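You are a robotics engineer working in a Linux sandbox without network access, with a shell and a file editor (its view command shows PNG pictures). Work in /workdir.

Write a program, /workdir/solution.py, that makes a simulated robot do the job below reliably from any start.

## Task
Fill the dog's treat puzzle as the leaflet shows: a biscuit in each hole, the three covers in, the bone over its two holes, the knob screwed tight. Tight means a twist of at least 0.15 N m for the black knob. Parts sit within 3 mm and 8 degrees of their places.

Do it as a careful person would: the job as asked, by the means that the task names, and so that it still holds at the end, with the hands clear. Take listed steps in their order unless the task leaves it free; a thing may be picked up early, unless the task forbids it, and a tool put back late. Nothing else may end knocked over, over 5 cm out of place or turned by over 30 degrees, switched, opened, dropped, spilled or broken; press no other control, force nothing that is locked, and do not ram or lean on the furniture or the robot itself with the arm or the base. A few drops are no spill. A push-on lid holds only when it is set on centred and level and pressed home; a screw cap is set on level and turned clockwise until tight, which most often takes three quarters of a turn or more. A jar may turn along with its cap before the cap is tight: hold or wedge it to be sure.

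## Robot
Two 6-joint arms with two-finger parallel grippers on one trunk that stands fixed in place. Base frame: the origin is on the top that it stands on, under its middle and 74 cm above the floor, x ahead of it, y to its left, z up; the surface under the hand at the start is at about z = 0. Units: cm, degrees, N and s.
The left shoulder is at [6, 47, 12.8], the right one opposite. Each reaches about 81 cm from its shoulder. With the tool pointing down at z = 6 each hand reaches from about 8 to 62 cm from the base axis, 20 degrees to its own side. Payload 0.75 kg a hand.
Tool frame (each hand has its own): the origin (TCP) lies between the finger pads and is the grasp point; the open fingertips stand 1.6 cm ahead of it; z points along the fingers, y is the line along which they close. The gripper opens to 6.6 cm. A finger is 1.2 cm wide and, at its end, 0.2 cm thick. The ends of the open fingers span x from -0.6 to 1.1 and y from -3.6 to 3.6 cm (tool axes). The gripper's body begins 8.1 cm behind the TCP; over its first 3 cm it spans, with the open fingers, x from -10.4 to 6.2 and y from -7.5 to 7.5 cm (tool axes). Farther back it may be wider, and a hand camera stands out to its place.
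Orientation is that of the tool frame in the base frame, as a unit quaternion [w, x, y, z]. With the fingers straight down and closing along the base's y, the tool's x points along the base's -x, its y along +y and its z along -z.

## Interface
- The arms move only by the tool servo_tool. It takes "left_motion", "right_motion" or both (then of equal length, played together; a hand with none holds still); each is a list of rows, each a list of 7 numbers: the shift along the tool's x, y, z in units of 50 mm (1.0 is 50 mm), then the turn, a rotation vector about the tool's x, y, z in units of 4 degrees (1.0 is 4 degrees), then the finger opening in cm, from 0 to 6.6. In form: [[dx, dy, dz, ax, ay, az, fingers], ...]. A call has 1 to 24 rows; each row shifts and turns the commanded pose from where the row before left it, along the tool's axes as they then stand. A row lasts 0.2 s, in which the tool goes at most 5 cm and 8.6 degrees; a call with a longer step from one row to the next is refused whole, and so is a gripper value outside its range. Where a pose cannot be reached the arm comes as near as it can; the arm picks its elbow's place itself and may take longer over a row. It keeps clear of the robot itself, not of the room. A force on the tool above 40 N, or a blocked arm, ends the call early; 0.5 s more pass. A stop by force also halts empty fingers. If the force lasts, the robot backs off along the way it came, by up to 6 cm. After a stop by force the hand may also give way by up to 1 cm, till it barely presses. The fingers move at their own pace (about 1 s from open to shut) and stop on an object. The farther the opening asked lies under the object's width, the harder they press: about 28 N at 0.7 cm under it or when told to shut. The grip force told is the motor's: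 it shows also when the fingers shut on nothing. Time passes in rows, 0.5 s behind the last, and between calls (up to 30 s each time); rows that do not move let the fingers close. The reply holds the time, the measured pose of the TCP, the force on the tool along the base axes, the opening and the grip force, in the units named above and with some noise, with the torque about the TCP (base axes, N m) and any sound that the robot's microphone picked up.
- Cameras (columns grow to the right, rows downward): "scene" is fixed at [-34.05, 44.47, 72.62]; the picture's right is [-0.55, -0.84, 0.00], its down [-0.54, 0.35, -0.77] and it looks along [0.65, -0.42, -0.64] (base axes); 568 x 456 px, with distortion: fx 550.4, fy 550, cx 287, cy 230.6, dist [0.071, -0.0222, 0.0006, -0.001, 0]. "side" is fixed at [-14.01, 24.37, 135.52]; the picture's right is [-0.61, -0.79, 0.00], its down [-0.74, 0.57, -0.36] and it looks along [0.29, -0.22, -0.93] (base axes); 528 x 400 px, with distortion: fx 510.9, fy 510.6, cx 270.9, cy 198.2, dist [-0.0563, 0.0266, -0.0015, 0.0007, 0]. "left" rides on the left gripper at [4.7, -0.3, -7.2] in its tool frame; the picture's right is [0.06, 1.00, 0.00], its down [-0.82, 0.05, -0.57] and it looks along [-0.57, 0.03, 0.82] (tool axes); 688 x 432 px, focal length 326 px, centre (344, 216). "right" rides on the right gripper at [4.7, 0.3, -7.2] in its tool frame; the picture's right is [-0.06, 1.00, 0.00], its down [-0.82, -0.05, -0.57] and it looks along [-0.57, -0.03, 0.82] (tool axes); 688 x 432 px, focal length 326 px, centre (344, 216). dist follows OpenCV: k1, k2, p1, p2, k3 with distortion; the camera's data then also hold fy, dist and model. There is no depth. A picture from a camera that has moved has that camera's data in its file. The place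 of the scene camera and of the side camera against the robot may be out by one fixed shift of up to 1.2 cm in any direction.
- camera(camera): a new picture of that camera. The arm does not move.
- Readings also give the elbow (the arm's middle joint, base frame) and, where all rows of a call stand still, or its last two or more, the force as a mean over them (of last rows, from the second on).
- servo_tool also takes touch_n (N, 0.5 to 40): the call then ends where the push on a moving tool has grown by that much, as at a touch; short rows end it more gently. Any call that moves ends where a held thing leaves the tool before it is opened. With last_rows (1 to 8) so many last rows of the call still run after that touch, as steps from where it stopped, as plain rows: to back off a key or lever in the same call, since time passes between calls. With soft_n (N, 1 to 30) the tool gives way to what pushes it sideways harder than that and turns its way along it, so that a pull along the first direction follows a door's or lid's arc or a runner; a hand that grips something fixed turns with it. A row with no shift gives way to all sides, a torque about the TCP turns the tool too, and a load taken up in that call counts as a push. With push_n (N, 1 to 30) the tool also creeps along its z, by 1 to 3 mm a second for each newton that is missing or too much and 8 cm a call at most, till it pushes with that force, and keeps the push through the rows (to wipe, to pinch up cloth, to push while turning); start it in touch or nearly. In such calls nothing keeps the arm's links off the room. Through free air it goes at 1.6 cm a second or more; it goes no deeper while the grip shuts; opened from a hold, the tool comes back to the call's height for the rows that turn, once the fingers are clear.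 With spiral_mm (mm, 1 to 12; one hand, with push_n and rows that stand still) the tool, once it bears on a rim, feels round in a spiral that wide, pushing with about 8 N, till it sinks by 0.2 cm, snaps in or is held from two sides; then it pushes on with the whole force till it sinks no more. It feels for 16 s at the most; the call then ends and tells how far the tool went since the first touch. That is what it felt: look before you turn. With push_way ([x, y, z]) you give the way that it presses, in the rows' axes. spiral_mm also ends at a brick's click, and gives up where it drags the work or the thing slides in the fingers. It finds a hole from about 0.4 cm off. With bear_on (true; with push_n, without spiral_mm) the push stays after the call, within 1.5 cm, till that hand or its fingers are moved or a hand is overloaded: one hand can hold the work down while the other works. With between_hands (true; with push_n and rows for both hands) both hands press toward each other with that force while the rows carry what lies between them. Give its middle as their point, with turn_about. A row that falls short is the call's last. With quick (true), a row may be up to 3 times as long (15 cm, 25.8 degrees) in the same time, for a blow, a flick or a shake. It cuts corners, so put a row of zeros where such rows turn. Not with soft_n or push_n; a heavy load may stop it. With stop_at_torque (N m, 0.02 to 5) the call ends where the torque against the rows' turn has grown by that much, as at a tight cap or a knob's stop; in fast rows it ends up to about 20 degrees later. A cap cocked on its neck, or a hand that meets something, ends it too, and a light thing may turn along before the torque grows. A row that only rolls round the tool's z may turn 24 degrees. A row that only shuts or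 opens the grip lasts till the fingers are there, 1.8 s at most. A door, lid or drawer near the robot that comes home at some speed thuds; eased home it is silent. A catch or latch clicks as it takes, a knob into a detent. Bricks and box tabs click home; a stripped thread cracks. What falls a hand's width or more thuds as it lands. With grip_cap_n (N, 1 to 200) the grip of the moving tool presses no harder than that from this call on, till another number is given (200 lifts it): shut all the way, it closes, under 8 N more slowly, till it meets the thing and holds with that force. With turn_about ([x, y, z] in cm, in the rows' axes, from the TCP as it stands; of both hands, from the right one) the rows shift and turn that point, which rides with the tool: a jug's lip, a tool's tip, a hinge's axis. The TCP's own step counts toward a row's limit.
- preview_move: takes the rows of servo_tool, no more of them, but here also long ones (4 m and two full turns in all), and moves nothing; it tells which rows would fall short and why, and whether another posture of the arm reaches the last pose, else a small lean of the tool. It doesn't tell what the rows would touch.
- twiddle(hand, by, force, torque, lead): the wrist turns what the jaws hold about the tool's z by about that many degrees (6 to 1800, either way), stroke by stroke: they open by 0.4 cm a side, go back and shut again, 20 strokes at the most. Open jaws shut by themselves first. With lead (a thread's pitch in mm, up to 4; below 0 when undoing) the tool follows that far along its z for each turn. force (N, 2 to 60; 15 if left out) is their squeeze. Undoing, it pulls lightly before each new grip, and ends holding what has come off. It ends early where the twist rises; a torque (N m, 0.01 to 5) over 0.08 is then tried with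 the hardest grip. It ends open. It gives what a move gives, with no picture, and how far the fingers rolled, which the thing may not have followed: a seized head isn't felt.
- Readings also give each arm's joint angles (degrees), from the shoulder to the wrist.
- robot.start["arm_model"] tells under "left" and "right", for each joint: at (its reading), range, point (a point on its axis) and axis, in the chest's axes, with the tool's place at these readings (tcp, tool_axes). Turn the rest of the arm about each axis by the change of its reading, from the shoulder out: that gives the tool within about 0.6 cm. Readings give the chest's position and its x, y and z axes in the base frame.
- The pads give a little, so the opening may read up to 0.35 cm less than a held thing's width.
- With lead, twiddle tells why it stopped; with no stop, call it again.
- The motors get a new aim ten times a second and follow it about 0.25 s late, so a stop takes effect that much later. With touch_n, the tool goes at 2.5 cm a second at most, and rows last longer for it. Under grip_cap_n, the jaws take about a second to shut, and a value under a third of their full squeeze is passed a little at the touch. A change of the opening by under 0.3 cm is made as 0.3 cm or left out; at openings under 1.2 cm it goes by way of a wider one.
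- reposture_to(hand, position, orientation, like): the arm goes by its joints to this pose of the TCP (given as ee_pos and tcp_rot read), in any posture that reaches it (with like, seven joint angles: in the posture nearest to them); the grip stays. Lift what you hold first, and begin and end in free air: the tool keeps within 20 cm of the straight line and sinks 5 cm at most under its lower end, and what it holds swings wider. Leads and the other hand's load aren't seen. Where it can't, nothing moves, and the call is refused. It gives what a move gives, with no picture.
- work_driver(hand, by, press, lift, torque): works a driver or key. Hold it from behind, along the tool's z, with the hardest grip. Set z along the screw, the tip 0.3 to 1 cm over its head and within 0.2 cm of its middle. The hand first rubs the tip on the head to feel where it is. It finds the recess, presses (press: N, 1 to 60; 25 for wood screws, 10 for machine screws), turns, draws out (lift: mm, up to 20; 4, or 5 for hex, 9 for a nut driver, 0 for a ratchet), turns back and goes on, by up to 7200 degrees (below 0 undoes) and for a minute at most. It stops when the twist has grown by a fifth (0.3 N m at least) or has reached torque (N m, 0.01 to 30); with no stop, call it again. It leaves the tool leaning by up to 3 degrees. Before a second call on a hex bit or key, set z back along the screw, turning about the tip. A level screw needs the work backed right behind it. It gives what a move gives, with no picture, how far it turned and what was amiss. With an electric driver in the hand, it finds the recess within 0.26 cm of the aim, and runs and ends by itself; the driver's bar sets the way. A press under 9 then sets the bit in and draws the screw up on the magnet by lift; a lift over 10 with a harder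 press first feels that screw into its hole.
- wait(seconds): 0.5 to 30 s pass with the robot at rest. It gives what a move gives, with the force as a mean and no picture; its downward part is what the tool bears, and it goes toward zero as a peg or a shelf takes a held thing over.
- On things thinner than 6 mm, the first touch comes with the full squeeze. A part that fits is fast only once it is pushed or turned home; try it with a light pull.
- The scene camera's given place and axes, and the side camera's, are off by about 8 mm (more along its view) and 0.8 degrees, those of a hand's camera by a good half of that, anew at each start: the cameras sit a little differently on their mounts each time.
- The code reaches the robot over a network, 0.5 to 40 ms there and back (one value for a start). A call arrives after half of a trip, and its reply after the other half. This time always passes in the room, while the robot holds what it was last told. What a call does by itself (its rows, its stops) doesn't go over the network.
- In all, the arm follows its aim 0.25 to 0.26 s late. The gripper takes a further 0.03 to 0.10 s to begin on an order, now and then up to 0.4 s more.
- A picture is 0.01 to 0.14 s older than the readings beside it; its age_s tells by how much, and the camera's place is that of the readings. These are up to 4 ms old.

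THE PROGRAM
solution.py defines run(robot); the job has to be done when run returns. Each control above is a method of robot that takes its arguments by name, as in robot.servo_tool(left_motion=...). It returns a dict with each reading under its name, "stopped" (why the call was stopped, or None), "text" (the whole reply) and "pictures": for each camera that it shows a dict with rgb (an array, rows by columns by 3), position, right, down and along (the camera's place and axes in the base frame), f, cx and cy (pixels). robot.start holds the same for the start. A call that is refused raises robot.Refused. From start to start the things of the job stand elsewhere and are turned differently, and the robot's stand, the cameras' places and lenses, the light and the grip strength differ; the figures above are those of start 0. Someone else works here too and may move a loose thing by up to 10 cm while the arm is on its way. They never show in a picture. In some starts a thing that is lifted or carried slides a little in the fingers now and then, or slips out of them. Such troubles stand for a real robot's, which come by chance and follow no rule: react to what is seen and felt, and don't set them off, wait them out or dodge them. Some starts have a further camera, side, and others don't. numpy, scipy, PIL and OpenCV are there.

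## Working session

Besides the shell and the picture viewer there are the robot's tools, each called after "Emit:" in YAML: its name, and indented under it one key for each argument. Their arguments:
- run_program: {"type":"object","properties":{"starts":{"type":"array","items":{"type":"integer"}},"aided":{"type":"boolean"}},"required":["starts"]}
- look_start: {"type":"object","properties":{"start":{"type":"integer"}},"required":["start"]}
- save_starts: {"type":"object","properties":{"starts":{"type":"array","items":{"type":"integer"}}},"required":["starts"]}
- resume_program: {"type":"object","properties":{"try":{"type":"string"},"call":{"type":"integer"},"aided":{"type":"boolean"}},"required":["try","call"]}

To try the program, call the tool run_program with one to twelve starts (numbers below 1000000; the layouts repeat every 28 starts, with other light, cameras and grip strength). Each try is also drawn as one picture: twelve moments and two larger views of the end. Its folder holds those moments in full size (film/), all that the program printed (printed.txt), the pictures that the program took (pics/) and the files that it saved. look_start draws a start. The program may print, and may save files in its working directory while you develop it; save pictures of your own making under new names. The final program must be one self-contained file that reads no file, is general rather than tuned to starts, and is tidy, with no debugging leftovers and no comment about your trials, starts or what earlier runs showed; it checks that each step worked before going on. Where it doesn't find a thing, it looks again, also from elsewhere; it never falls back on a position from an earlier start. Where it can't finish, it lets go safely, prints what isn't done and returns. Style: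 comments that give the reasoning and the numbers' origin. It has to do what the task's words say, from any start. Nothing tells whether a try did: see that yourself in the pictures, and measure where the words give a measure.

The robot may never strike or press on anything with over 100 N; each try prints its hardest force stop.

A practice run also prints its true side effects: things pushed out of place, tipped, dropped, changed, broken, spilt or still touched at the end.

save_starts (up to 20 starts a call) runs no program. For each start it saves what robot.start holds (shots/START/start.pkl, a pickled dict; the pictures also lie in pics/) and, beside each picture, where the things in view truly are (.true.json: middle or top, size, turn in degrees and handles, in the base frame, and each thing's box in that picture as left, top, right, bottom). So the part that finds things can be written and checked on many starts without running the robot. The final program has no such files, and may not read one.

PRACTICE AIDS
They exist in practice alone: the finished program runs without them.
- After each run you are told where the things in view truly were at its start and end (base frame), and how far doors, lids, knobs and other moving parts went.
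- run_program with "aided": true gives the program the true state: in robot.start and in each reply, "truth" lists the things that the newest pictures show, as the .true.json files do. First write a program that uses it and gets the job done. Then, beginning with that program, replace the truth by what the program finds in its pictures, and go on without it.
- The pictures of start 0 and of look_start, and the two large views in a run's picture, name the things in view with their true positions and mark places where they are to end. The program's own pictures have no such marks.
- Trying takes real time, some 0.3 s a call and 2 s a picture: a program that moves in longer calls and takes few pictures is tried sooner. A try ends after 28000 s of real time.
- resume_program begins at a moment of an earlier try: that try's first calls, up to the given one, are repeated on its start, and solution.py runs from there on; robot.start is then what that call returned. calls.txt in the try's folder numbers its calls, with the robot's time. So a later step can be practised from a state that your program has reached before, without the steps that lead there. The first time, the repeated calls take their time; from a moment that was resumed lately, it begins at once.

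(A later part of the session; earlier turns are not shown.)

```bash
cd /workdir/dev/src; sed -n 36,95p 25_things.py; cat 40_arm.py 50_calibration.py
```

```text
    shape = Shape().solid("white", rectangle(6.4, 1.8), [(0, 0), (0, 1.6)], 90, creases=(1,))
    shape.mark(circle(0.63), 1.6, 20)
    for lobe in rectangle(6.4, 1.2):
        shape.solid("white", circle(1.5, lobe, 24), [(0, 0), (0, 1.6)], 20, creases=(1,))
    return shape


def knob_shape():
    shape = Shape().solid(None, circle(1.2, count=18), [(0, 0), (0, 0.67)], 0)
    return shape.solid("black", circle(1.59), [(0, 0.67), (0, 1.78), (0.29, 2.1)], 36, creases=(1, 2))


def biscuit_shape():
    profile = [(0.13, 0), (0, 0.13), (0, 1.31), (0.13, 1.5)]
    return Shape().solid("biscuit", circle(1.2), profile, 32, creases=(2, 3))


# A biscuit is held by its upper part, as there is no room for fingers beside it in a hole.
BISCUIT = Kind("biscuit", biscuit_shape(), "biscuit", 0, width=2.4, tips=0.65, squeeze=12)
ROUND_COVER = cover_kind("round cover", "red", circle(2.6), 0)
SQUARE_COVER = cover_kind("square cover", "blue", rectangle(2.4, 2.4), 90)
TRIANGLE_COVER = cover_kind("triangle cover", "green", blunt_triangle(2.0, 2.95), 120)
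BONE = Kind("bone", bone_shape(), "white", 180, width=3.6, tips=0.5, squeeze=FIRM)
KNOB = Kind("knob", knob_shape(), "black", 0, width=3.2, tips=0.75, squeeze=FIRM)
KINDS = (ROUND_COVER, SQUARE_COVER, TRIANGLE_COVER, BONE, KNOB, BISCUIT)

# The board's frame has its origin in the middle of the top face, x along its length and y
# towards the stud. Holes and recesses have a 0.15 cm chamfer.
BOARD_HALF = np.array([14.5, 9.5])
BOARD_TOP = 3.5
RECESS_DEPTH = 0.8
HOLE_DEPTH = 2.45
PLAIN_HOLES = ((-4.8, 5.0), (4.8, 5.0))
STUD = (0.0, 5.0)
STUD_HEIGHT = 2.9
THREAD_START = 2.33  # the knob slides down to here
PITCH = 0.125  # an M8 thread
RECESSES = {ROUND_COVER: ((-9.2, -4.2), circle(2.7)),
            SQUARE_COVER: ((0.0, -4.2), rectangle(2.5, 2.5)),
            TRIANGLE_COVER: ((9.2, -4.8), blunt_triangle(2.1, 3.05))}


def board_shape():
    quarters = [circle(1.8, corner, 16)[np.arange(4 * k, 4 * k + 5) % 16]
                for k, corner in enumerate(rectangle(*BOARD_HALF - 1.8))]
    shape = Shape().solid("wood", np.vstack(quarters), [(0, -3.2), (0, 0)], 130, creases=(1,))
    for hole in PLAIN_HOLES:
        shape.mark(circle(1.5, hole), -0.15, 28)
    for centre, outline in RECESSES.values():
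        shape.mark(outline + centre, -0.15, 32).mark(circle(1.5, centre), -RECESS_DEPTH, 24, cone=1.0)
    for sign in (-1, 1):  # the two printed paws
        paw = upright(11.2 * sign, 4.95, 0, -20 * sign)
        blots = [(circle(1) * (0.68, 0.62), 12)]
        blots += [(circle(1) * (0.28, 0.37) + toe, 6)
                  for toe in ((0.42, 1.47), (-0.42, 1.47), (1.07, 0.81), (-1.07, 0.81))]
        for loop, count in blots:
            shape.mark(carry(paw, at_height(loop, 0))[:, :2], 0, count)
    return shape.solid(None, circle(0.57, STUD, 10), [(0, 0), (0, STUD_HEIGHT)], 0)


# ---------------------------------------------------------------------------
# Moving an arm exactly, although its joints are soft and their readings are off.
# ---------------------------------------------------------------------------


class Setback(Exception):
    """A step did not work out; it is tried afresh from what can be seen then."""


class Stuck(Exception):
    """The job cannot be finished."""


def camera_pose(picture):
    left, _, right = np.linalg.svd(np.c_[picture["right"], picture["down"], picture["along"]])
    return pose(left @ right, picture["position"])


def steps_between(first, second, length=3.0, turn=6.0):
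    """Poses on the straight way, the second included; 3 cm and 6 degrees fit in a row."""
    step = step_between(first, second)
    count = int(np.ceil(max(norm(step[:3]) / length, norm(step[3:]) / turn, 1e-6)))
    return [nudged(first, step * k / count) for k in range(1, count)] + [second]


class Arm:
    """One arm. Poses given to and by it are true ones: calibration is applied inside.

    A joint only follows once its aim is ahead by more than its friction band, so its lag
    (aim less reading) is middle + PLAY or middle - PLAY after moving up or down. The middle
    depends on the load and is kept up to date from every move.
    """

    # Half widths of the bands in degrees, a little under those of slow sweeps to and fro:
    # falling short is put right by the next step, while overshooting would hunt.
    PLAY = np.array([0.24, 0.7, 0.45, 0.1, 0.1, 0.25])

    def __init__(self, robot, side):
        self.robot, self.side = robot, side
        self.offsets = np.zeros(6)
        self.middle = np.zeros(6)
        self.opening = OPEN
        self._read(robot.start)
        self.aim = self.read_pose
        self.given_mount = inv(self.read_pose) @ camera_pose(robot.start["pictures"][side])
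        self.mount = self.given_mount
        self.balance = white_balance(robot.start["pictures"][side])

    def _read(self, reply):
        w, x, y, z = reply[self.side + "_tcp_rot"]
        self.read_pose = pose(Rotation.from_quat([x, y, z, w]).as_matrix(), reply[self.side + "_ee_pos"])
        # The joints are read to 0.1 degrees, the left arm's mirrored; the TCP's place to 0.1 mm.
        sign = -1 if self.side == "left" else 1
        q = np.delete(reply[self.side + "_joint angles"], 2) * np.array([sign, 1, 1, sign, 1, sign])
        rates = point_rates(self.side, q)
        miss = self.read_pose[:3, 3] - forward(self.side, q)[:3, 3]
        self.q = q + rates.T @ np.linalg.solve(rates @ rates.T + 0.04 * np.eye(3), miss)
        self.force = np.array(reply[self.side + "_force"])
        self.gap = reply[self.side + "_finger_gap"]
        self.torque = np.array(reply[self.side + "_wrist_torque"])

    @property
    def tool(self):
        return forward(self.side, self.q + self.offsets)

    def joints_for(self, tool):
        """The readings at which the hand truly has this pose; None if that is out of reach."""
        q = backward(self.side, tool)
        if q is None:
            return None
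        q = q - self.offsets
        # The elbow is straight at 11 degrees; close to that the arm gets inexact.
        return q if q[2] > 24 and q[4] > 12 and (q > JOINT_LOW + 5).all() and (q < JOINT_HIGH - 5).all() else None

    def play(self, aims, rest=0, learn=True, **options):
        """Sends the aims (poses as the motors read them) as rows, and then rest still rows.
        learn: the load on the joints is a lasting one, so that their lag is worth keeping."""
        rows, last = [], self.aim
        for aim in aims:
            for between in steps_between(last, aim, 4.8, 8.2):
                step = step_between(last, between)
                rows.append((between, [*map(float, step / (5, 5, 5, 4, 4, 4)), self.opening]))
                last = between
        rows += [(last, [0.0] * 6 + [self.opening])] * rest
        before = self.q
        for first in range(0, len(rows), 24):
            chunk = rows[first:first + 24]
            try:
                reply = self.robot.servo_tool(**{self.side + "_motion": [row for _, row in chunk]}, **options)
            except self.robot.Refused as refusal:
                raise Setback(f"the {self.side} arm refused to move: {refusal}") from None
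            self.aim = chunk[-1][0]
            if self.took(reply):
                return reply
        if learn:
            self._learn_lag(before)
        return reply

    def took(self, reply):
        """Takes in a reply. True if the call ended early: the robot then aims where it stands."""
        self._read(reply)
        early = bool(reply["stopped"]) or "out of reach" in reply["text"] or "now the measured" in reply["text"]
        if early:
            self.aim = self.read_pose
        return early

    def _learn_lag(self, before):
        aimed = backward(self.side, self.aim)
        if aimed is None:
            return
        lag, change = aimed - self.q, self.q - before
        edge = lag - np.sign(change) * self.PLAY
        middle = np.where((abs(change) > 0.25) & (self.PLAY > 0.2), edge, self.middle)
        self.middle = np.clip(np.clip(middle, lag - self.PLAY, lag + self.PLAY), -2, 2)

    def _must(self, aims, rest=0, **options):
        """True if all was played, False after a stop at the asked torque; other stops are setbacks."""
        last = aims[-1] if aims else self.aim
        reply = self.play(aims, rest, **options)
        if "torque grew" in (reply["stopped"] or ""):
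            return False
        if reply["stopped"] or self.aim is not last:
            raise Setback(f"the {self.side} arm was stopped: {reply['stopped'] or 'out of reach'}")
        return True

    def follow(self, tools, rest=0, **options):
        """Goes through true poses, each joint aimed ahead by its lag."""
        aims, q = [], self.q
        for tool in tools:
            goal = self.joints_for(tool)
            if goal is None:
                raise Setback(f"a pose is out of the {self.side} arm's reach")
            aims.append(forward(self.side, goal + self.middle + self.PLAY * np.clip((goal - q) / 0.3, -1, 1)))
            q = goal
        return self._must(aims, rest, **options)

    def straight(self, tool, length=2.0, rest=0):
        self.follow(steps_between(self.tool, tool, length), rest)

    def shift_to(self, *places):
        """Takes the TCP through places by shifts alone: rows that turn add about 1 mm of scatter."""
        aim, q, aims, goals = self.aim, self.q, [], [self.tool[:3, 3]]
        for place in places:
            goals += list(np.linspace(goals[-1], place, int(np.ceil(norm(place - goals[-1]) / 0.6 + 1e-6)) + 1)[1:])
        for goal in goals[1:]:
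            for _ in range(80):  # the aim is drawn on, by half steps, until the joints would have followed
                aimed = backward(self.side, aim)
                if aimed is None:
                    raise Setback(f"a place is out of the {self.side} arm's reach")
                after = np.clip(q, aimed - self.middle - self.PLAY, aimed - self.middle + self.PLAY)
                short = goal - forward(self.side, after + self.offsets)[:3, 3]
                if norm(short) < 0.01:
                    break
                aim = moved(aim, 0.5 * short)
            aims.append(aim)
            q = after
        self._must(aims)

    def settle(self, place, sideways=0.06, upward=0.1, point=(0, 0, 0), tries=7):
        """Shifts until the point of the tool is at the place. False if it does not get there."""
        for attempt in range(tries + 1):
            short = place - carry(self.tool, point)
            if norm(short[:2]) < sideways and abs(short[2]) < upward:
                return True
            if attempt < tries:
                self.shift_to(self.tool[:3, 3] + short)
        return False

    def fingers(self, opening, squeeze=None):
        self.opening = float(opening)
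        self._must([], 2, learn=False, **({} if squeeze is None else {"grip_cap_n": float(squeeze)}))

    def look(self):
        picture = self.robot.camera(camera=self.side)["pictures"][self.side]
        q = backward(self.side, camera_pose(picture) @ inv(self.given_mount))
        return Shot(self, picture, self.q if q is None else q, self.gap)


class Shot:
    """A picture with the readings that go with it, to be viewed under the latest calibration."""

    def __init__(self, arm, picture, q, gap):
        self.arm, self.picture, self.q, self.gap = arm, picture, q, gap

    def tool(self):
        return forward(self.arm.side, self.q + self.arm.offsets)

    def view(self):
        view = View(self.picture, self.tool() @ self.arm.mount, self.arm.balance)
        return view.hiding([carry(self.tool(), screen) for screen in finger_screens(self.gap)], margin=3)
# ---------------------------------------------------------------------------
# Calibration. Each joint reads off by a constant of up to some degrees, and each camera
# sits up to 2 cm from its given place. Pictures of the board and of the fingers give both.
# ---------------------------------------------------------------------------

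OFFSET_SPREAD = np.array([1.2, 0.5, 0.5, 3.0, 2.0, 2.5])
MOUNT_SPREAD = np.array([0.4, 0.4, 1.2, 0.6, 0.6, 0.6])
ARM_SCATTER = np.array([0.03, 0.03, 0.03, 0.08, 0.08, 0.08])  # what the constants leave unexplained


def whitener(fit, relative):
    """Scales a miss of the fitted pose (relative: as the camera has it) to unit variance."""
    back = inv(relative)
    lever = np.cross(back[:3, 3], back[:3, :3].T).T * np.pi / 180
    transfer = np.block([[back[:3, :3], lever], [np.zeros((3, 3)), back[:3, :3]]])
    variance = inv(fit.information + 1e-3 * np.eye(6)) + transfer @ np.diag(ARM_SCATTER**2) @ transfer.T
    return np.linalg.cholesky(inv(variance)).T


class Calibration:
    def __init__(self, arms):
        self.arms = arms
        self.boards, self.fingers = [], {}

    def add_fingers(self, shot):
        """The fingers' edges tell where the camera sits on the hand. Something dark behind them
        can mislead the fit, so only the best picture of each opening is kept."""
        arm, shape = shot.arm, finger_shape(shot.gap)
        view = View(shot.picture, np.eye(4), arm.balance)
        expected = inv(arm.given_mount)
        fits = [fit_shape(view, shape, expected, MOUNT_SPREAD, moved(expected, depth * UP),
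                          (16, 12, 8, 5, 3, 2, 2), axes=np.eye(3))
                for depth in np.arange(-2.8, 2.5, 0.4)]
        best, key = max(fits, key=lambda fit: fit.count), (arm, shot.gap > OPEN / 2)
        if best.score > 0.9 and (key not in self.fingers or best.count > self.fingers[key].count):
            self.fingers[key] = best
            arm.mount = inv(best.pose)

    def add_board(self, shot, view, fit):
        relative = inv(view.camera) @ fit.pose
        self.boards.append((shot, relative, whitener(fit, relative)))

    def _adjust(self, stay):
        """Least squares; stay numbers, for each picture, the place at which the board then stood."""
        fingers = [(arm, fit.pose, whitener(fit, fit.pose)) for (arm, _), fit in self.fingers.items()]

        def unpack(values):
            arms = {arm: (values[12 * k:12 * k + 6], nudged(arm.given_mount, values[12 * k + 6:12 * k + 12]))
                    for k, arm in enumerate(self.arms)}
            return arms, [upright(x, y, BOARD_TOP, yaw) for x, y, yaw in values[24:].reshape(-1, 3)]

        def misses(values):
            arms, boards = unpack(values)
            parts = [values[:24] / np.tile(np.r_[OFFSET_SPREAD, MOUNT_SPREAD], 2)]
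            parts += [scale @ step_between(relative, inv(arms[arm][1])) for arm, relative, scale in fingers]
            for (shot, relative, scale), number in zip(self.boards, stay):
                offsets, mount = arms[shot.arm]
                camera = forward(shot.arm.side, shot.q + offsets) @ mount
                parts.append(scale @ step_between(camera @ relative, boards[number]))
            return np.concatenate(parts)

        guess = [np.r_[arm.offsets, step_between(arm.given_mount, arm.mount)] for arm in self.arms]
        for number in range(stay[-1] + 1):
            shot, relative, _ = self.boards[list(stay).index(number)]
            board = shot.tool() @ shot.arm.mount @ relative
            guess.append([board[0, 3], board[1, 3], yaw_of(board)])
        result = least_squares(misses, np.concatenate(guess), method="lm", ftol=1e-4)
        return result.cost, *unpack(result.x)

    def solve(self):
        """Updates the arms and returns the board's latest pose.

        Someone may have slid the board between two pictures. A sound fit costs less than 3 a
        picture; while it costs more, the break in the series that helps most is allowed for.
        """
        count = len(self.boards)
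        stay = np.zeros(count, int)
        best = self._adjust(stay)
        for _ in range(min(3, count - 1)):
            if best[0] < 10 + 3 * count:
                break
            options = [stay + (np.arange(count) >= k) for k in range(1, count) if stay[k] == stay[k - 1]]
            best, stay = min(((self._adjust(option), option) for option in options), key=lambda pair: pair[0][0])
        self.cost, arms, boards = best
        for arm, (offsets, mount) in arms.items():
            arm.offsets, arm.mount = offsets, mount
        return boards[-1]

    def is_sound(self):
        seen = all(sum(shot.arm is arm for shot, _, _ in self.boards) >= 4 and (arm, True) in self.fingers
                   for arm in self.arms)
        return seen and self.cost < 20 + 3.5 * len(self.boards)
```

```bash
cd /workdir/dev/src; cat 60_scene.py
```

```text
# ---------------------------------------------------------------------------
# What is known of the table: where things lie, and what the hands must keep clear of.
# ---------------------------------------------------------------------------


class Thing:
    def __init__(self, kind, placed):
        self.kind, self.pose = kind, placed


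def solids_of(things):
    return [corners for thing in things for corners in thing.kind.shape.corners_at(thing.pose)]


class Seat:
    """A part's place in the board's frame. rim: the height at which it first meets the board."""

    def __init__(self, kind, centre, height, rim, name):
        self.kind, self.local, self.rim, self.name = kind, upright(*centre, height), rim, name
        self.filled = False


def leaflet_steps():
    """The seats in the order of the leaflet."""
    seats = [Seat(BISCUIT, centre, -HOLE_DEPTH, -RECESS_DEPTH, f"biscuit under the {kind.name}")
             for kind, (centre, _) in RECESSES.items()]
    seats += [Seat(BISCUIT, centre, -HOLE_DEPTH, 0, "biscuit under the bone") for centre in PLAIN_HOLES]
    seats += [Seat(kind, centre, -RECESS_DEPTH, 0, kind.name) for kind, (centre, _) in RECESSES.items()]
    return seats + [Seat(BONE, STUD, 0, STUD_HEIGHT, "bone"), Seat(KNOB, STUD, BONE.height, STUD_HEIGHT, "knob")]


def rod(start, end, radius):
    """A round bar between two points, as a shape and its pose."""
    start, end = np.array(start, float), np.array(end, float)
    along = unit(end - start)
    across = unit(np.cross(along, (0.02, 1, 0.03)))
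    shape = Shape().solid(None, circle(radius / np.cos(np.pi / 8), count=8), [(0, 0), (0, norm(end - start))], 0)
    return shape, pose(np.c_[across, np.cross(along, across), along], start)


# The robot's trunk, which leans back, and the arms' feet.
ROBOT_PARTS = [rod((0, 0, 0), (0, 0, 4.5), 6.0), rod((0, 0, 0), (0, 0, 9), 4.5), rod((0, 0, 8), (-18, 0, 48), 3.0)]
for shoulder in SHOULDER.values():
    ROBOT_PARTS += [rod(shoulder * (1, 1, 0), shoulder * (1, 1, 0.15), 11.0),
                    rod(shoulder * (1, 1, 0), shoulder * (1, 1, 1.4), 6.0)]

# Walls stand close beyond the table top. It is sure to cover the first area, which ends with the
# arms' feet, and is taken to go on towards the second only as far as it has been seen to.
SURE_AREA = np.array([[-6.0, -55.0], [70.0, 55.0]])
WIDEST_AREA = np.array([[-14.0, -80.0], [80.0, 80.0]])


def ground_grid(area, cell):
    return np.stack(np.meshgrid(*(np.arange(*ends, cell) for ends in area.T), indexing="ij"), -1)


def best_sighting(view, kind, fits, least_score, least_share):
    """The pose that most edges agree with, if they are enough of those in view and of all that face the camera."""
    best = max(fits, key=lambda fit: fit.count * fit.score, default=None)
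    if best is None or best.score < least_score:
        return None
    facing = len(kind.shape.seen_from(carry(inv(best.pose), view.camera[:3, 3]))["point"])
    return best.pose if best.count > least_share * facing else None


def locate(view, kind, near, radius, any_yaw=False):
    """The pose of a part within radius of a known one; None if it is not there."""
    turns = np.arange(0, kind.period, 10) - kind.period / 2 if any_yaw and kind.period else [0]
    depth, lean = (0.3, 1.0) if lean_of(near) < 1 else (0.7, 8.0)
    fits = []
    for start in match_poses(view, kind.shape, [near @ upright(0, 0, 0, turn) for turn in turns], radius)[:3]:
        ray = start[:3, 3] - view.camera[:3, 3]
        start = moved(start, ray * (near[2, 3] - start[2, 3]) / ray[2])
        fits.append(fit_shape(view, kind.shape, start, [1, 1, depth, lean, lean, 10 if kind.period else 0.1]))
    return best_sighting(view, kind, [fit for fit in fits if abs(fit.pose[2, 3] - near[2, 3]) < 0.4 + depth], 0.55, 0.35)


def locate_fallen(view, kind, place):
    """The pose of a part that lies any way up, with its middle about at the place; or None."""
    # Biscuit and bone are the same either way up; an overturned cover rests at 125 degrees.
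    leans = (20, 45, 90) if kind in (BISCUIT, BONE) else (20, 45, 90, 125, 180)
    tips = [np.eye(3)] + [rot_z(way) @ rot_y(lean) @ rot_z(-way) for lean in leans for way in range(0, 360, 30)]
    turned = [tip @ rot_z(turn) for tip in tips for turn in range(0, kind.period or 1, 15)]
    eye = view.camera[:3, 3]
    middles = [place + (eye - place) * rise / (eye - place)[2] for rise in (0, 1.5)]
    poses = [pose(rot, middle - rot[:, 2] * kind.height / 2) for rot in turned for middle in middles]
    fits = [fit_shape(view, kind.shape, start, [2, 2, 2, 25, 25, 25 if kind.period else 0.1], reaches=(10, 8, 6, 4, 2, 2))
            for start in match_poses(view, kind.shape, poses, 0.6 + 0.3 * kind.radius)[:30]]
    return best_sighting(view, kind, [fit for fit in fits if -0.6 < kind.lowest(fit.pose) < 7], 0.6, 0.45)


class Scene:
    def __init__(self, arms):
        self.arms = arms
        self.board = self.leaflet = None
        self.doubt = 4.0  # how far the hands may be off, as long as they are not calibrated
        self.seats = leaflet_steps()
        self.loose = []
        self.fallen = set()  # kinds of which a part has left the fingers and not been found again
        self.area = SURE_AREA.copy()
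        spots = ground_grid(SURE_AREA + ((-2, -10), (0, 10)), 2.0).reshape(-1, 2)
        reach = np.min([norm(spots - shoulder[:2], axis=1) for shoulder in SHOULDER.values()], 0)
        self.spots = at_height(spots[(reach > 11) & (reach < 68) & (norm(spots, axis=1) > 6)], 0.8)
        self.unseen = np.ones(len(self.spots), bool)

    def seated(self):
        return [Thing(seat.kind, self.board @ seat.local) for seat in self.seats if seat.filled]

    def count(self, kind):
        return sum(thing.kind is kind for thing in self.loose + self.seated())

    def on_board(self, points):
        return (abs(carry(inv(self.board), points)[..., :2]) < BOARD_HALF).all(-1)

    def distrust(self, place, radius):
        """Marks the table round a place as having to be looked at again."""
        self.unseen |= norm(self.spots[:, :2] - place[:2], axis=1) < radius

    def tall_things(self, arm, with_other_arm=True):
        """All that stands higher than the parts, as (shape, pose), without this arm."""
        things = list(ROBOT_PARTS)
        if self.leaflet is not None:
            things.append((LEAFLET, self.leaflet @ LEAFLET_UPRIGHT))
        for other in self.arms:
            if with_other_arm and other is not arm:
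                elbow, wrist, tool = arm_chain(other.side, other.q + other.offsets)
                things += [rod(SHOULDER[other.side], elbow, 5.0), rod(elbow, wrist, 5.0),
                           rod(*carry(tool, [(0, 0, 2), (0, 0, -24)]), 6.0),
                           rod(*carry(tool, [(-2, 0, -7), (-2, 0, -14)]), 9.0)]
        return things

    def obstacles(self, arm, but=None, near_margin=0.1, with_other_arm=True):
        bodies = [(shape, placed, 1.0 + self.doubt) for shape, placed in self.tall_things(arm, with_other_arm)]
        if self.board is not None:
            bodies.append((BOARD, self.board, near_margin + self.doubt))
            bodies += [(thing.kind.shape, thing.pose, near_margin)
                       for thing in self.loose + self.seated() if thing is not but]
        return Obstacles(bodies, self.area)

    def clear_view(self, view, arm):
        """The view without what might be mistaken for a part: the leaflet's drawings, the robot."""
        return view.hiding([corners for shape, placed in self.tall_things(arm) for corners in shape.corners_at(placed)])

    def board_view(self, view):
        """The view without the parts that cover marks of the board."""
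        screens = []
        for thing in self.seated():
            shrink = np.diag([0.8, 0.8, 1, 1]) if thing.kind in RECESSES else np.eye(4)
            if thing.kind not in (BISCUIT, BONE):
                screens += thing.kind.shape.corners_at(thing.pose @ shrink)
        return view.hiding(screens)

    def track_board(self, view):
        """Refits the board, which may have been slid. False if the view does not pin it down."""
        shape = BOARD
        for seat in self.seats:
            if seat.kind is BONE and seat.filled:
                shape = shape.joined(BONE.shape, seat.local)
        expected = upright(*self.board[:2, 3], BOARD_TOP, yaw_of(self.board))
        fit = fit_shape(self.board_view(view), shape, expected, [0.5, 0.5, 0.12, 0.3, 0.3, 1.5], reaches=(10, 6, 4, 2, 2))
        if fit.score < 0.7:
            fit = find_board(view, [2, 2, 0.15, 0.3, 0.3, 5])
            if fit is None:
                return False
        level = np.ix_([0, 1, 5], [0, 1, 5])
        if (np.sqrt(np.diag(inv(fit.information[level] + 1e-6 * np.eye(3)))) > (0.06, 0.06, 0.5)).any():
            return False
        self.board = fit.pose
        return True

    def survey(self, view, arm):
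        """Enters the parts that a view shows on the table, and ticks off the area seen."""
        whole = self.clear_view(view, arm)
        view = whole.hiding(BOARD.corners_at(self.board))
        on_board = self.on_board(self.spots)
        pixels = view.project(self.spots + BOARD_TOP * np.outer(on_board, UP))[:, None] + circle(12, count=6)
        shown = np.where(on_board, *(pick_pixels(each.free, pixels).min(1) > 0.99 for each in (whole, view)))
        self.unseen &= ~(shown & (norm(self.spots - view.camera[:3, 3], axis=1) < 55))
        self._widen_area(view)
        view = view.hiding(solids_of(thing for thing in self.loose if lean_of(thing.pose) > 1))
        for kind in KINDS:
            for place in self._blobs(view, kind) if kind not in self.fallen else ():
                found = locate(view, kind, upright(*place[:2]), 0.5 + 0.4 * kind.radius, any_yaw=True)
                if found is not None:
                    self.enter(kind, levelled(found))
                    if kind is not BISCUIT:  # a cover's handle might pass for a biscuit, the bone's hole for the knob
                        view = view.hiding(kind.shape.corners_at(found), 0)

    def suspects(self, view, arm, kind):
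        """Places, on the table or on the board, with a part's colour that no known part accounts for."""
        known = [thing for thing in self.loose + self.seated() if thing.kind is kind or thing.kind in RECESSES]
        return self._blobs(self.clear_view(view, arm).hiding(solids_of(known), 4), kind)

    def _widen_area(self, view):
        grid = ground_grid(WIDEST_AREA, 1.0)
        ground = np.dstack([grid, np.zeros(grid.shape[:2])])
        green = pick_pixels(view.maps["table"] * view.free, view.project(ground)) > 0.95
        green &= norm(ground - view.camera[:3, 3], axis=2) < 2.5 * view.camera[2, 3]  # not at a grazing angle
        green = cv2.morphologyEx(green.astype(np.uint8), cv2.MORPH_OPEN, np.ones((7, 7))) > 0
        known = np.vstack([self.area, grid[green]])
        self.area = np.array([known.min(0), known.max(0)])

    def _blobs(self, view, kind):
        """Places of the patches of the part's colour that are about its size, the best fitting first."""
        mask = ((view.maps[kind.colour] > 0.5) & (view.free > 0)).astype(np.uint8)
        _, _, stats, middles = cv2.connectedComponentsWithStats(cv2.morphologyEx(mask, cv2.MORPH_OPEN, np.ones((3, 3))))
        high, low = view.on_plane(middles[1:], BOARD_TOP + 0.8), view.on_plane(middles[1:], 0.8)
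        places = np.where(self.on_board(high)[:, None], high, low)
        local = carry(inv(view.camera), places)
        sizes = stats[1:, cv2.CC_STAT_AREA] * (local[:, 2] / view.focal) ** 2 / kind.footprint
        inside = ((places[:, :2] > self.area[0] - 2) & (places[:, :2] < self.area[1] + 2)).all(1)
        fitting = inside & (norm(local, axis=1) < 60) & (sizes > 0.15) & (sizes < 4)
        return places[fitting][np.argsort(abs(np.log(sizes[fitting])))]

    def enter(self, kind, placed):
        """Notes a part. There is one of each kind, but for the biscuits."""
        if kind in (BISCUIT, BONE) and placed[2, 2] < 0:
            placed = placed @ pose(rot_x(180), kind.height * UP)
        if lean_of(placed) < 3.5:  # less than this is the picture's error, as is a part deep in the table
            placed = levelled(moved(placed, max(0, -0.25 - placed[2, 3]) * UP))
        for thing in self.loose:
            if thing.kind is kind and (kind is not BISCUIT or apart(thing.pose, placed) < 2.0):
                # Of the turns that look alike, the one that keeps a planned grip valid.
                turn = yaw_of(inv(placed) @ thing.pose)
                thing.pose = placed @ upright(0, 0, 0, turn - wrap(turn, kind.period) if kind.period else turn)
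                return
        self.loose.append(Thing(kind, placed))

    def seat_miss(self, view, seat):
        """The fit of the seat's part, relative to where it should be."""
        kind = seat.kind
        shape = kind.shape.above(1.2 if kind is BISCUIT else 0.7) if seat.local[2, 3] < 0 else kind.shape
        expected = self.board @ (upright(*STUD, THREAD_START) if kind is KNOB else seat.local)
        fit = fit_shape(view, shape, expected, [0.3, 0.3, 0.5, 6, 6, 5 if kind.period else 0.1])
        return Fit(inv(expected) @ fit.pose, fit.score, fit.count)

    def find_leaflet(self, views):
        """Tries poses of the sheet: it should be pale inside, with table just below its lower edge."""
        across = np.linspace(-20, 20, 11)
        inside = carry(SHEET_IN_LEAFLET, [(x, y, 0) for x in (-14.3, -8, 0) for y in across])
        outside = np.array([(-1.0, y, 0) for y in across] + [(x, y, 0) for x in (0, 2) for y in (-22.5, 22.5)] * 2)
        places = at_height(np.stack(np.meshgrid(np.arange(30, 70, 1.0), np.arange(-40, 41, 2.0)), -1).reshape(-1, 2), 0)
        best = (0.0, None)
        for yaw in range(-40, 41, 4):
            total = np.zeros(len(places))
            for view in views:
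                for points, sign in ((inside, 0.5), (outside, -1)):
                    pixels = view.project(places[:, None] + points @ rot_z(yaw).T)
                    table = pick_pixels(view.maps["table"] * view.free, pixels)
                    pale = pick_pixels(view.maps["white"] * view.free, pixels) if sign > 0 else 0
                    total += (sign * (pale - table)).sum(1)
            best = max(best, (total.max(), upright(*places[np.argmax(total)], yaw)), key=lambda pair: pair[0])
        if best[0] > 10:
            self.leaflet = best[1]


class Obstacles:
    """Convex solids, each grown by its margin, the table, and the walls round the area."""

    def __init__(self, bodies, area):
        self.area, self.planes, boxes = area, [], []
        for shape, placed, margin in bodies:
            self.planes += shape.planes_at(placed, margin)
            boxes += [(corners.min(0) - margin - 2, corners.max(0) + margin + 2) for corners in shape.corners_at(placed)]
        self.low, self.high = np.array(boxes).transpose(1, 0, 2)

    def room(self, points):
        """The least distance of the points from any solid, counted up to 2 cm."""
        near = ((points[:, None] > self.low) & (points[:, None] < self.high)).all(2)
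        # The walls stand ahead and to the right, 2 to 3 cm beyond the table's edges.
        least = min(2.0, self.area[1, 0] + 1 - points[:, 0].max(), points[:, 1].min() - self.area[0, 1] + 1)
        for number in np.flatnonzero(near.any(0)):
            normals, limits = self.planes[number]
            least = min(least, (points[near[:, number]] @ normals.T - limits).max(1).min())
        return least
```

```bash
cd /workdir/dev/src; cat 70_plan.py
```

```text
# ---------------------------------------------------------------------------
# Choosing grips and ways.
# ---------------------------------------------------------------------------

CARRY_HEIGHT = 8.0  # of fingertips and load: above the board with its covers, stud and knob
SIDE_ROOM = 0.8  # between each open finger and the part
ELBOW_CORNERS = np.array([[-2, 4.5, 32], [-2, -4.5, 32]])  # they stand out behind when the arm draws in
TILTS = (0, 8, 16, 24, 32)


def hand_points(gap, load=None):
    return np.vstack(both_fingers(FINGER_HULL, gap) + [GRIPPER_BODY] + ([] if load is None else [load]))


def hand_room(arm, tool, points, obstacles):
    """Room round the hand and the arm at a pose; minus infinity where it is out of reach."""
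    q = arm.joints_for(tool)
    if q is None:
        return -np.inf
    elbow, wrist, _ = arm_chain(arm.side, q + arm.offsets)
    forearm = np.linspace(wrist, elbow, 5)[1:-1, None] + at_height(circle(3.5, count=4), -3.0)
    housing = SHOULDER[arm.side] + ELBOW_CORNERS @ (rot_z(q[0]) @ rot_y(q[1])).T
    points = np.vstack([carry(tool, points), forearm.reshape(-1, 3), housing])
    return min(obstacles.room(points), points[:, 2].min())


def grip_pose(kind, yaw, tilt):
    """The hand in the part's frame. A tilted fingertip hangs lower, so it is raised by that."""
    hand = hand_pose((0, 0, 0), yaw, tilt)
    height = kind.tips + 0.4 + 0.4 * np.sin(np.radians(min(abs(tilt), TILTS[-1])))
    return moved(hand, height * UP - hand[:3, :3] @ PAD)


def way_out(arm, rise):
    """The place raised as straight as can be reached, keeping to the slot between the fingers."""
    tool = arm.tool
    ways = sorted((tool[:3, :3] @ rot_y(angle) @ -UP for angle in range(-60, 61, 2)), key=lambda way: -way[2])
    places = (tool[:3, 3] + rise * way / way[2] for way in ways if way[2] > 0.6)
    return next((place for place in places if arm.joints_for(pose(tool[:3, :3], place)) is not None), None)


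def hover(arm, tool, rise, along_fingers=False):
    """The pose raised, and drawn towards the shoulder as far as that takes to reach it."""
    raised = moved(tool, rise * (tool[:3, 2] / tool[2, 2] if along_fingers else UP))
    inward = unit((SHOULDER[arm.side] - tool[:3, 3]) * (1, 1, 0))
    options = (moved(raised, distance * inward) for distance in np.arange(0, 12, 0.5))
    return next((option for option in options if arm.joints_for(option) is not None), raised)


def strain(arm, tool, rise, points, obstacles, least_bend=34):
    """How awkward it is to come down by rise to this pose: infinite if it cannot be done.
    The elbow's least bend keeps 0.8 cm of reach in hand for what later pictures show."""
    top = arm.joints_for(moved(tool, rise * UP))
    if top is None or top[2] < least_bend:
        return np.inf
    room = hand_room(arm, tool, points, obstacles)
    if room > 0:
        room = min(room, hand_room(arm, moved(tool, rise * UP), points, obstacles))
    if room <= 0:
        return np.inf
    return (max(0, 50 - top[2]) / 10) ** 2 + (top[5] / 110) ** 2 + (top[3] / 40) ** 2 + 4 * max(0, 0.6 - room)


class Move:
    """One arm's way to take a part and set it down: its grip, the goal, and the part's turn there."""

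    def __init__(self, cost=np.inf, arm=None, grip=None, goal=None, turn=0.0):
        self.cost, self.arm, self.grip, self.goal, self.turn = cost, arm, grip, goal, turn


def cheapest(moves):
    return min(moves, key=lambda move: move.cost, default=Move())


def grip_yaws(kind):
    return (0, 180) if kind is BONE else range(0, 360, 10)  # the bone is gripped across its bar


def plan_move(scene, thing, source, goal, rise):
    """The easiest move. The part stays level, so the hand's tilt is the same at both ends."""
    kind, best = thing.kind, Move()
    points = hand_points(kind.width + 2 * SIDE_ROOM)
    for arm in scene.arms:
        if max(norm(end[:2, 3] - SHOULDER[arm.side][:2]) for end in (source, goal)) > 72:
            continue
        obstacles = scene.obstacles(arm, but=thing, with_other_arm=False)
        for tilt in sorted([*TILTS, *(-tilt for tilt in TILTS[1:])], key=abs):
            base = (tilt / 11) ** 2 * (1 if tilt > 0 else 1.5)
            if base > best.cost:
                continue

            @functools.cache
            def setting(yaw):
                tool = goal @ grip_pose(kind, yaw, tilt)
                return strain(arm, moved(tool, rise[0] * UP), rise[1] - rise[0], points, obstacles)

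            for yaw in grip_yaws(kind):
                grip = grip_pose(kind, yaw, tilt)
                taking = base + strain(arm, source @ grip, 1.5, points, obstacles)
                if taking < best.cost:
                    turn = min(kind.likenesses(), key=lambda turn: setting((yaw + turn) % 360))
                    cost = taking + setting((yaw + turn) % 360)
                    if cost < best.cost:
                        best = Move(cost, arm, grip, goal, turn)
    return best


def plan_rescue(scene, thing):
    """A grip on an overturned part, from as near to its upper side as the table allows."""
    points, moves = hand_points(thing.kind.width + 2 * SIDE_ROOM), []
    for arm in scene.arms:
        obstacles = scene.obstacles(arm, near_margin=0.0, with_other_arm=False)
        for yaw, tilt in itertools.product(grip_yaws(thing.kind), range(-150, 151, 6)):
            grip = grip_pose(thing.kind, yaw, tilt)
            tool = thing.pose @ grip
            if abs(tool[2, 1]) < 0.3 and tool[2, 2] < -0.55:  # closing about level, fingers down
                moves.append(Move(abs(tilt) / 4 + strain(arm, tool, 1.5, points, obstacles), arm, grip))
    return cheapest(moves)


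def plan_release(arm, kind, hold, spot, obstacles):
    """Sets a held part down at a spot, as near to upright as the hand can have it."""
    points, best = hand_points(kind.width + 2 * SIDE_ROOM), Move()
    for lean, turn in itertools.product((0, 15, -15, 35, -35, 60, -60, 90, -90), kind.likenesses()):
        if abs(lean) / 3 < best.cost:
            goal = spot @ upright(0, 0, 0, turn)
            goal = pivoted(goal, rot_from_vector(lean * (goal @ inv(hold))[:3, 1]), goal[:3, 3])
            goal = moved(goal, -kind.lowest(goal) * UP)
            cost = abs(lean) / 3 + strain(arm, goal @ inv(hold), 1.5, points, obstacles)
            best = cheapest([best, Move(cost, arm, inv(hold), goal)])
    return best


def plan_seating(scene, thing, source, seat):
    # With a biscuit the fingertips go a little way into the recess, which has room for them.
    lowest = 0.2 - BISCUIT.tips - seat.local[2, 3] if seat.kind is BISCUIT else 0.0
    return plan_move(scene, thing, source, scene.board @ seat.local, (lowest, max(seat.rim, 0) + 1.3 - seat.local[2, 3]))


def free_spots(scene, thing, seat):
    """Clear places on the table between a part and its seat, those best reached from both sides first."""
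    kind, goal = thing.kind, scene.board @ seat.local
    obstacles = scene.obstacles(None, but=thing, near_margin=1.2, with_other_arm=False)
    reach = np.max([norm(scene.spots[:, :2] - SHOULDER[nearest_side(end[:3, 3])][:2], axis=1)
                    for end in (thing.pose, goal)], 0)
    outline, taken = kind.shape.corners()[::2], []
    for number in np.argsort(np.maximum(reach, 45) + 0.05 * norm(scene.spots - goal[:3, 3], axis=1) + 5 * scene.unseen):
        place = scene.spots[number]
        inset = min((place[:2] - scene.area[0]).min(), (scene.area[1] - place[:2]).min())
        if reach[number] > 68 or inset < 2 + kind.radius or any(norm(place - old) < 4 for old in taken):
            continue
        spots = [upright(*place[:2], 0, yaw) for yaw in (range(0, 180, 30) if kind is BONE else [0])]
        spots = [spot for spot in spots if obstacles.room(carry(spot, outline)) > 0]
        taken += [place] * bool(spots)
        yield from spots


def plan_stopover(scene, thing, seat, way_to, dead_end=np.inf):
    """The best move to a spot on the table; its cost includes the move from there to the seat,
    or dead_end where there is none. way_to plans the move to a given spot."""
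    best = Move()
    for number, spot in enumerate(itertools.islice(free_spots(scene, thing, seat), 80)):
        onward = min(plan_seating(scene, thing, spot, seat).cost, dead_end)
        if onward < best.cost:
            move = way_to(spot)
            move.cost += onward
            best = cheapest([best, move])
        if best.cost < 4 + number / 3:  # the longer the search, the less choosy
            break
    return best


def plan_fetch(scene, seat):
    """The part to fetch, the move, and whether that ends in the seat rather than on the way to it."""
    things = sorted((thing for thing in scene.loose if thing.kind is seat.kind),
                    key=lambda thing: apart(thing.pose, scene.board @ seat.local))
    things = [thing for thing in things if scene.on_board(thing.pose[:3, 3])] or things  # they may be in the way
    options = [(thing, plan_seating(scene, thing, thing.pose, seat), True) for thing in things]
    for thing in things:
        # A second grip is worth it where the direct move is very awkward.
        if min(move.cost for _, move, _ in options) > (10 if thing is things[0] else 25):
            if lean_of(thing.pose) > 45:
                move = plan_rescue(scene, thing)
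            else:
                move = plan_stopover(scene, thing, seat, lambda spot: plan_move(scene, thing, thing.pose, spot, (0, 1.5)))
            move.cost += 6
            options.append((thing, move, False))
    return min(options, key=lambda option: option[1].cost)


def knob_grip(yaw, tilt):
    """As grip_pose, but with the knob on the wrist's axis: an upright hand then only has to roll."""
    return grip_pose(KNOB, yaw, tilt) @ pose(place=(PAD[0] * max(0, 1 - tilt / 16), 0, 0))


def plan_stroke(arm, knob, obstacles):
    """The longest clockwise stroke about the knob: its length, the hand's first yaw and its tilt."""
    points, best = hand_points(KNOB.width + 2 * SIDE_ROOM), (0, 0, 0)
    for tilt in TILTS:
        first = None
        for yaw in heading(arm.side, knob[:3, 3]) + np.arange(160, -161, -8):
            tool = moved(knob_grip(yaw, tilt), knob[:3, 3])
            if hand_room(arm, tool, points, obstacles) < 0.1 or arm.joints_for(moved(tool, 0.6 * UP)) is None:
                first = None
                continue
            first = yaw if first is None else first
            if first - yaw > best[0] + 8:
                best = (first - yaw, first, tilt)
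    return best


def polar(side, tool):
    """A pose as seen from the shoulder: bearing, distance, height, and yaw, tilt and roll."""
    bearing = heading(side, tool[:3, 3])
    angles = Rotation.from_matrix(rot_z(-bearing) @ tool[:3, :3] @ rot_y(180)).as_euler("ZYX", degrees=True)
    return np.array([bearing, norm(tool[:2, 3] - SHOULDER[side][:2]), tool[2, 3], *angles])


def from_polar(side, values):
    bearing, distance, height, yaw, pitch, roll = values
    place = SHOULDER[side] * (1, 1, 0) + rot_z(bearing) @ (distance, 0, height)
    return pose(rot_z(bearing + yaw) @ rot_y(pitch) @ rot_x(roll) @ rot_y(180), place)


def plan_way(arm, goal, points, obstacles):
    """Legs of poses to the goal: up, round the shoulder and down, as low and direct as is clear."""
    ends = polar(arm.side, arm.tool), polar(arm.side, goal)
    rooms = [(end, np.nan_to_num(hand_room(arm, end, points, obstacles), neginf=-0.5)) for end in (arm.tool, goal)]

    def is_clear(tool):
        """Close to an end that is itself tight, the way may be as tight."""
        needed = min(room - 0.3 + 0.25 * max(0, norm(tool[:3, 3] - end[:3, 3]) - 3) for end, room in rooms)
        return hand_room(arm, tool, points, obstacles) > min(needed, 0)

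    hanging = max(end[2, 3] - carry(end, points)[:, 2].min() for end in (arm.tool, goal))
    spans = ((0, 75), (0, 58), (30, 58), (0, 52), (36, 52), (42, 56), (0, 45), (36, 38), (0, 30))
    detours = itertools.product((0, 4, 9, 16), spans, (1, 0))
    for lift, span, keep_tilt in sorted(detours, key=lambda way: way[0] - 0.2 * np.ptp(way[1]) - 3 * way[2]):
        vias = [np.array([end[0], np.clip(end[1], *span), max(end[2], CARRY_HEIGHT + hanging + lift), *end[3:]])
                for end in ends]
        if not keep_tilt:
            vias[0][3] = vias[1][3] = 0
        corners, legs = [ends[0], *vias, ends[1]], []
        for first, second in zip(corners, corners[1:]):
            change = abs(second - first) / (3.0 / np.radians(max(first[1], second[1])), 3.0, 3.0, 6.0, 6.0, 6.0)
            count = int(np.ceil(max(norm(change[:3]), norm(change[3:]) + abs(second - first)[0] / 8)))
            if change.max() > 0.02:
                legs.append([from_polar(arm.side, values) for values in np.linspace(first, second, count + 1)[1:]])
        if all(is_clear(tool) for leg in legs for tool in leg):
            return legs
    raise Setback(f"the {arm.side} arm has no clear way")


def viewpoint(arm, target, distance, obstacles, turn=0.0, tilt=0.0):
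    """A clear pose from which the target shows above the fingers, or else between them."""
    points = hand_points(OPEN)
    bearing = heading(arm.side, target)
    for back in range(0, 30, 3):
        for extra_turn, extra_tilt in ((0, 0), (0, 10), (-35, 0), (35, 0), (0, 20), (-70, 0), (70, 0)):
            hand = hand_pose((0, 0, 0), bearing + turn + extra_turn, tilt + extra_tilt)
            # 16 degrees off the fingers' line, as the camera has it, is the middle of the free rows.
            sight = arm.mount[:3, 3] + (distance + 7.2) * np.array([-np.tan(np.radians(16)), 0, 1])
            tool = moved(hand, target - hand[:3, :3] @ sight - back * rot_z(bearing)[:, 0])
            q = arm.joints_for(tool)
            # Neither stretched, nor folded or swung so far that the elbow stands out behind.
            if q is not None and q[2] > 35 and q[1] > -45 and abs(q[0]) < 120 and hand_room(arm, tool, points, obstacles) > 1.0:
                return tool
    return None
```

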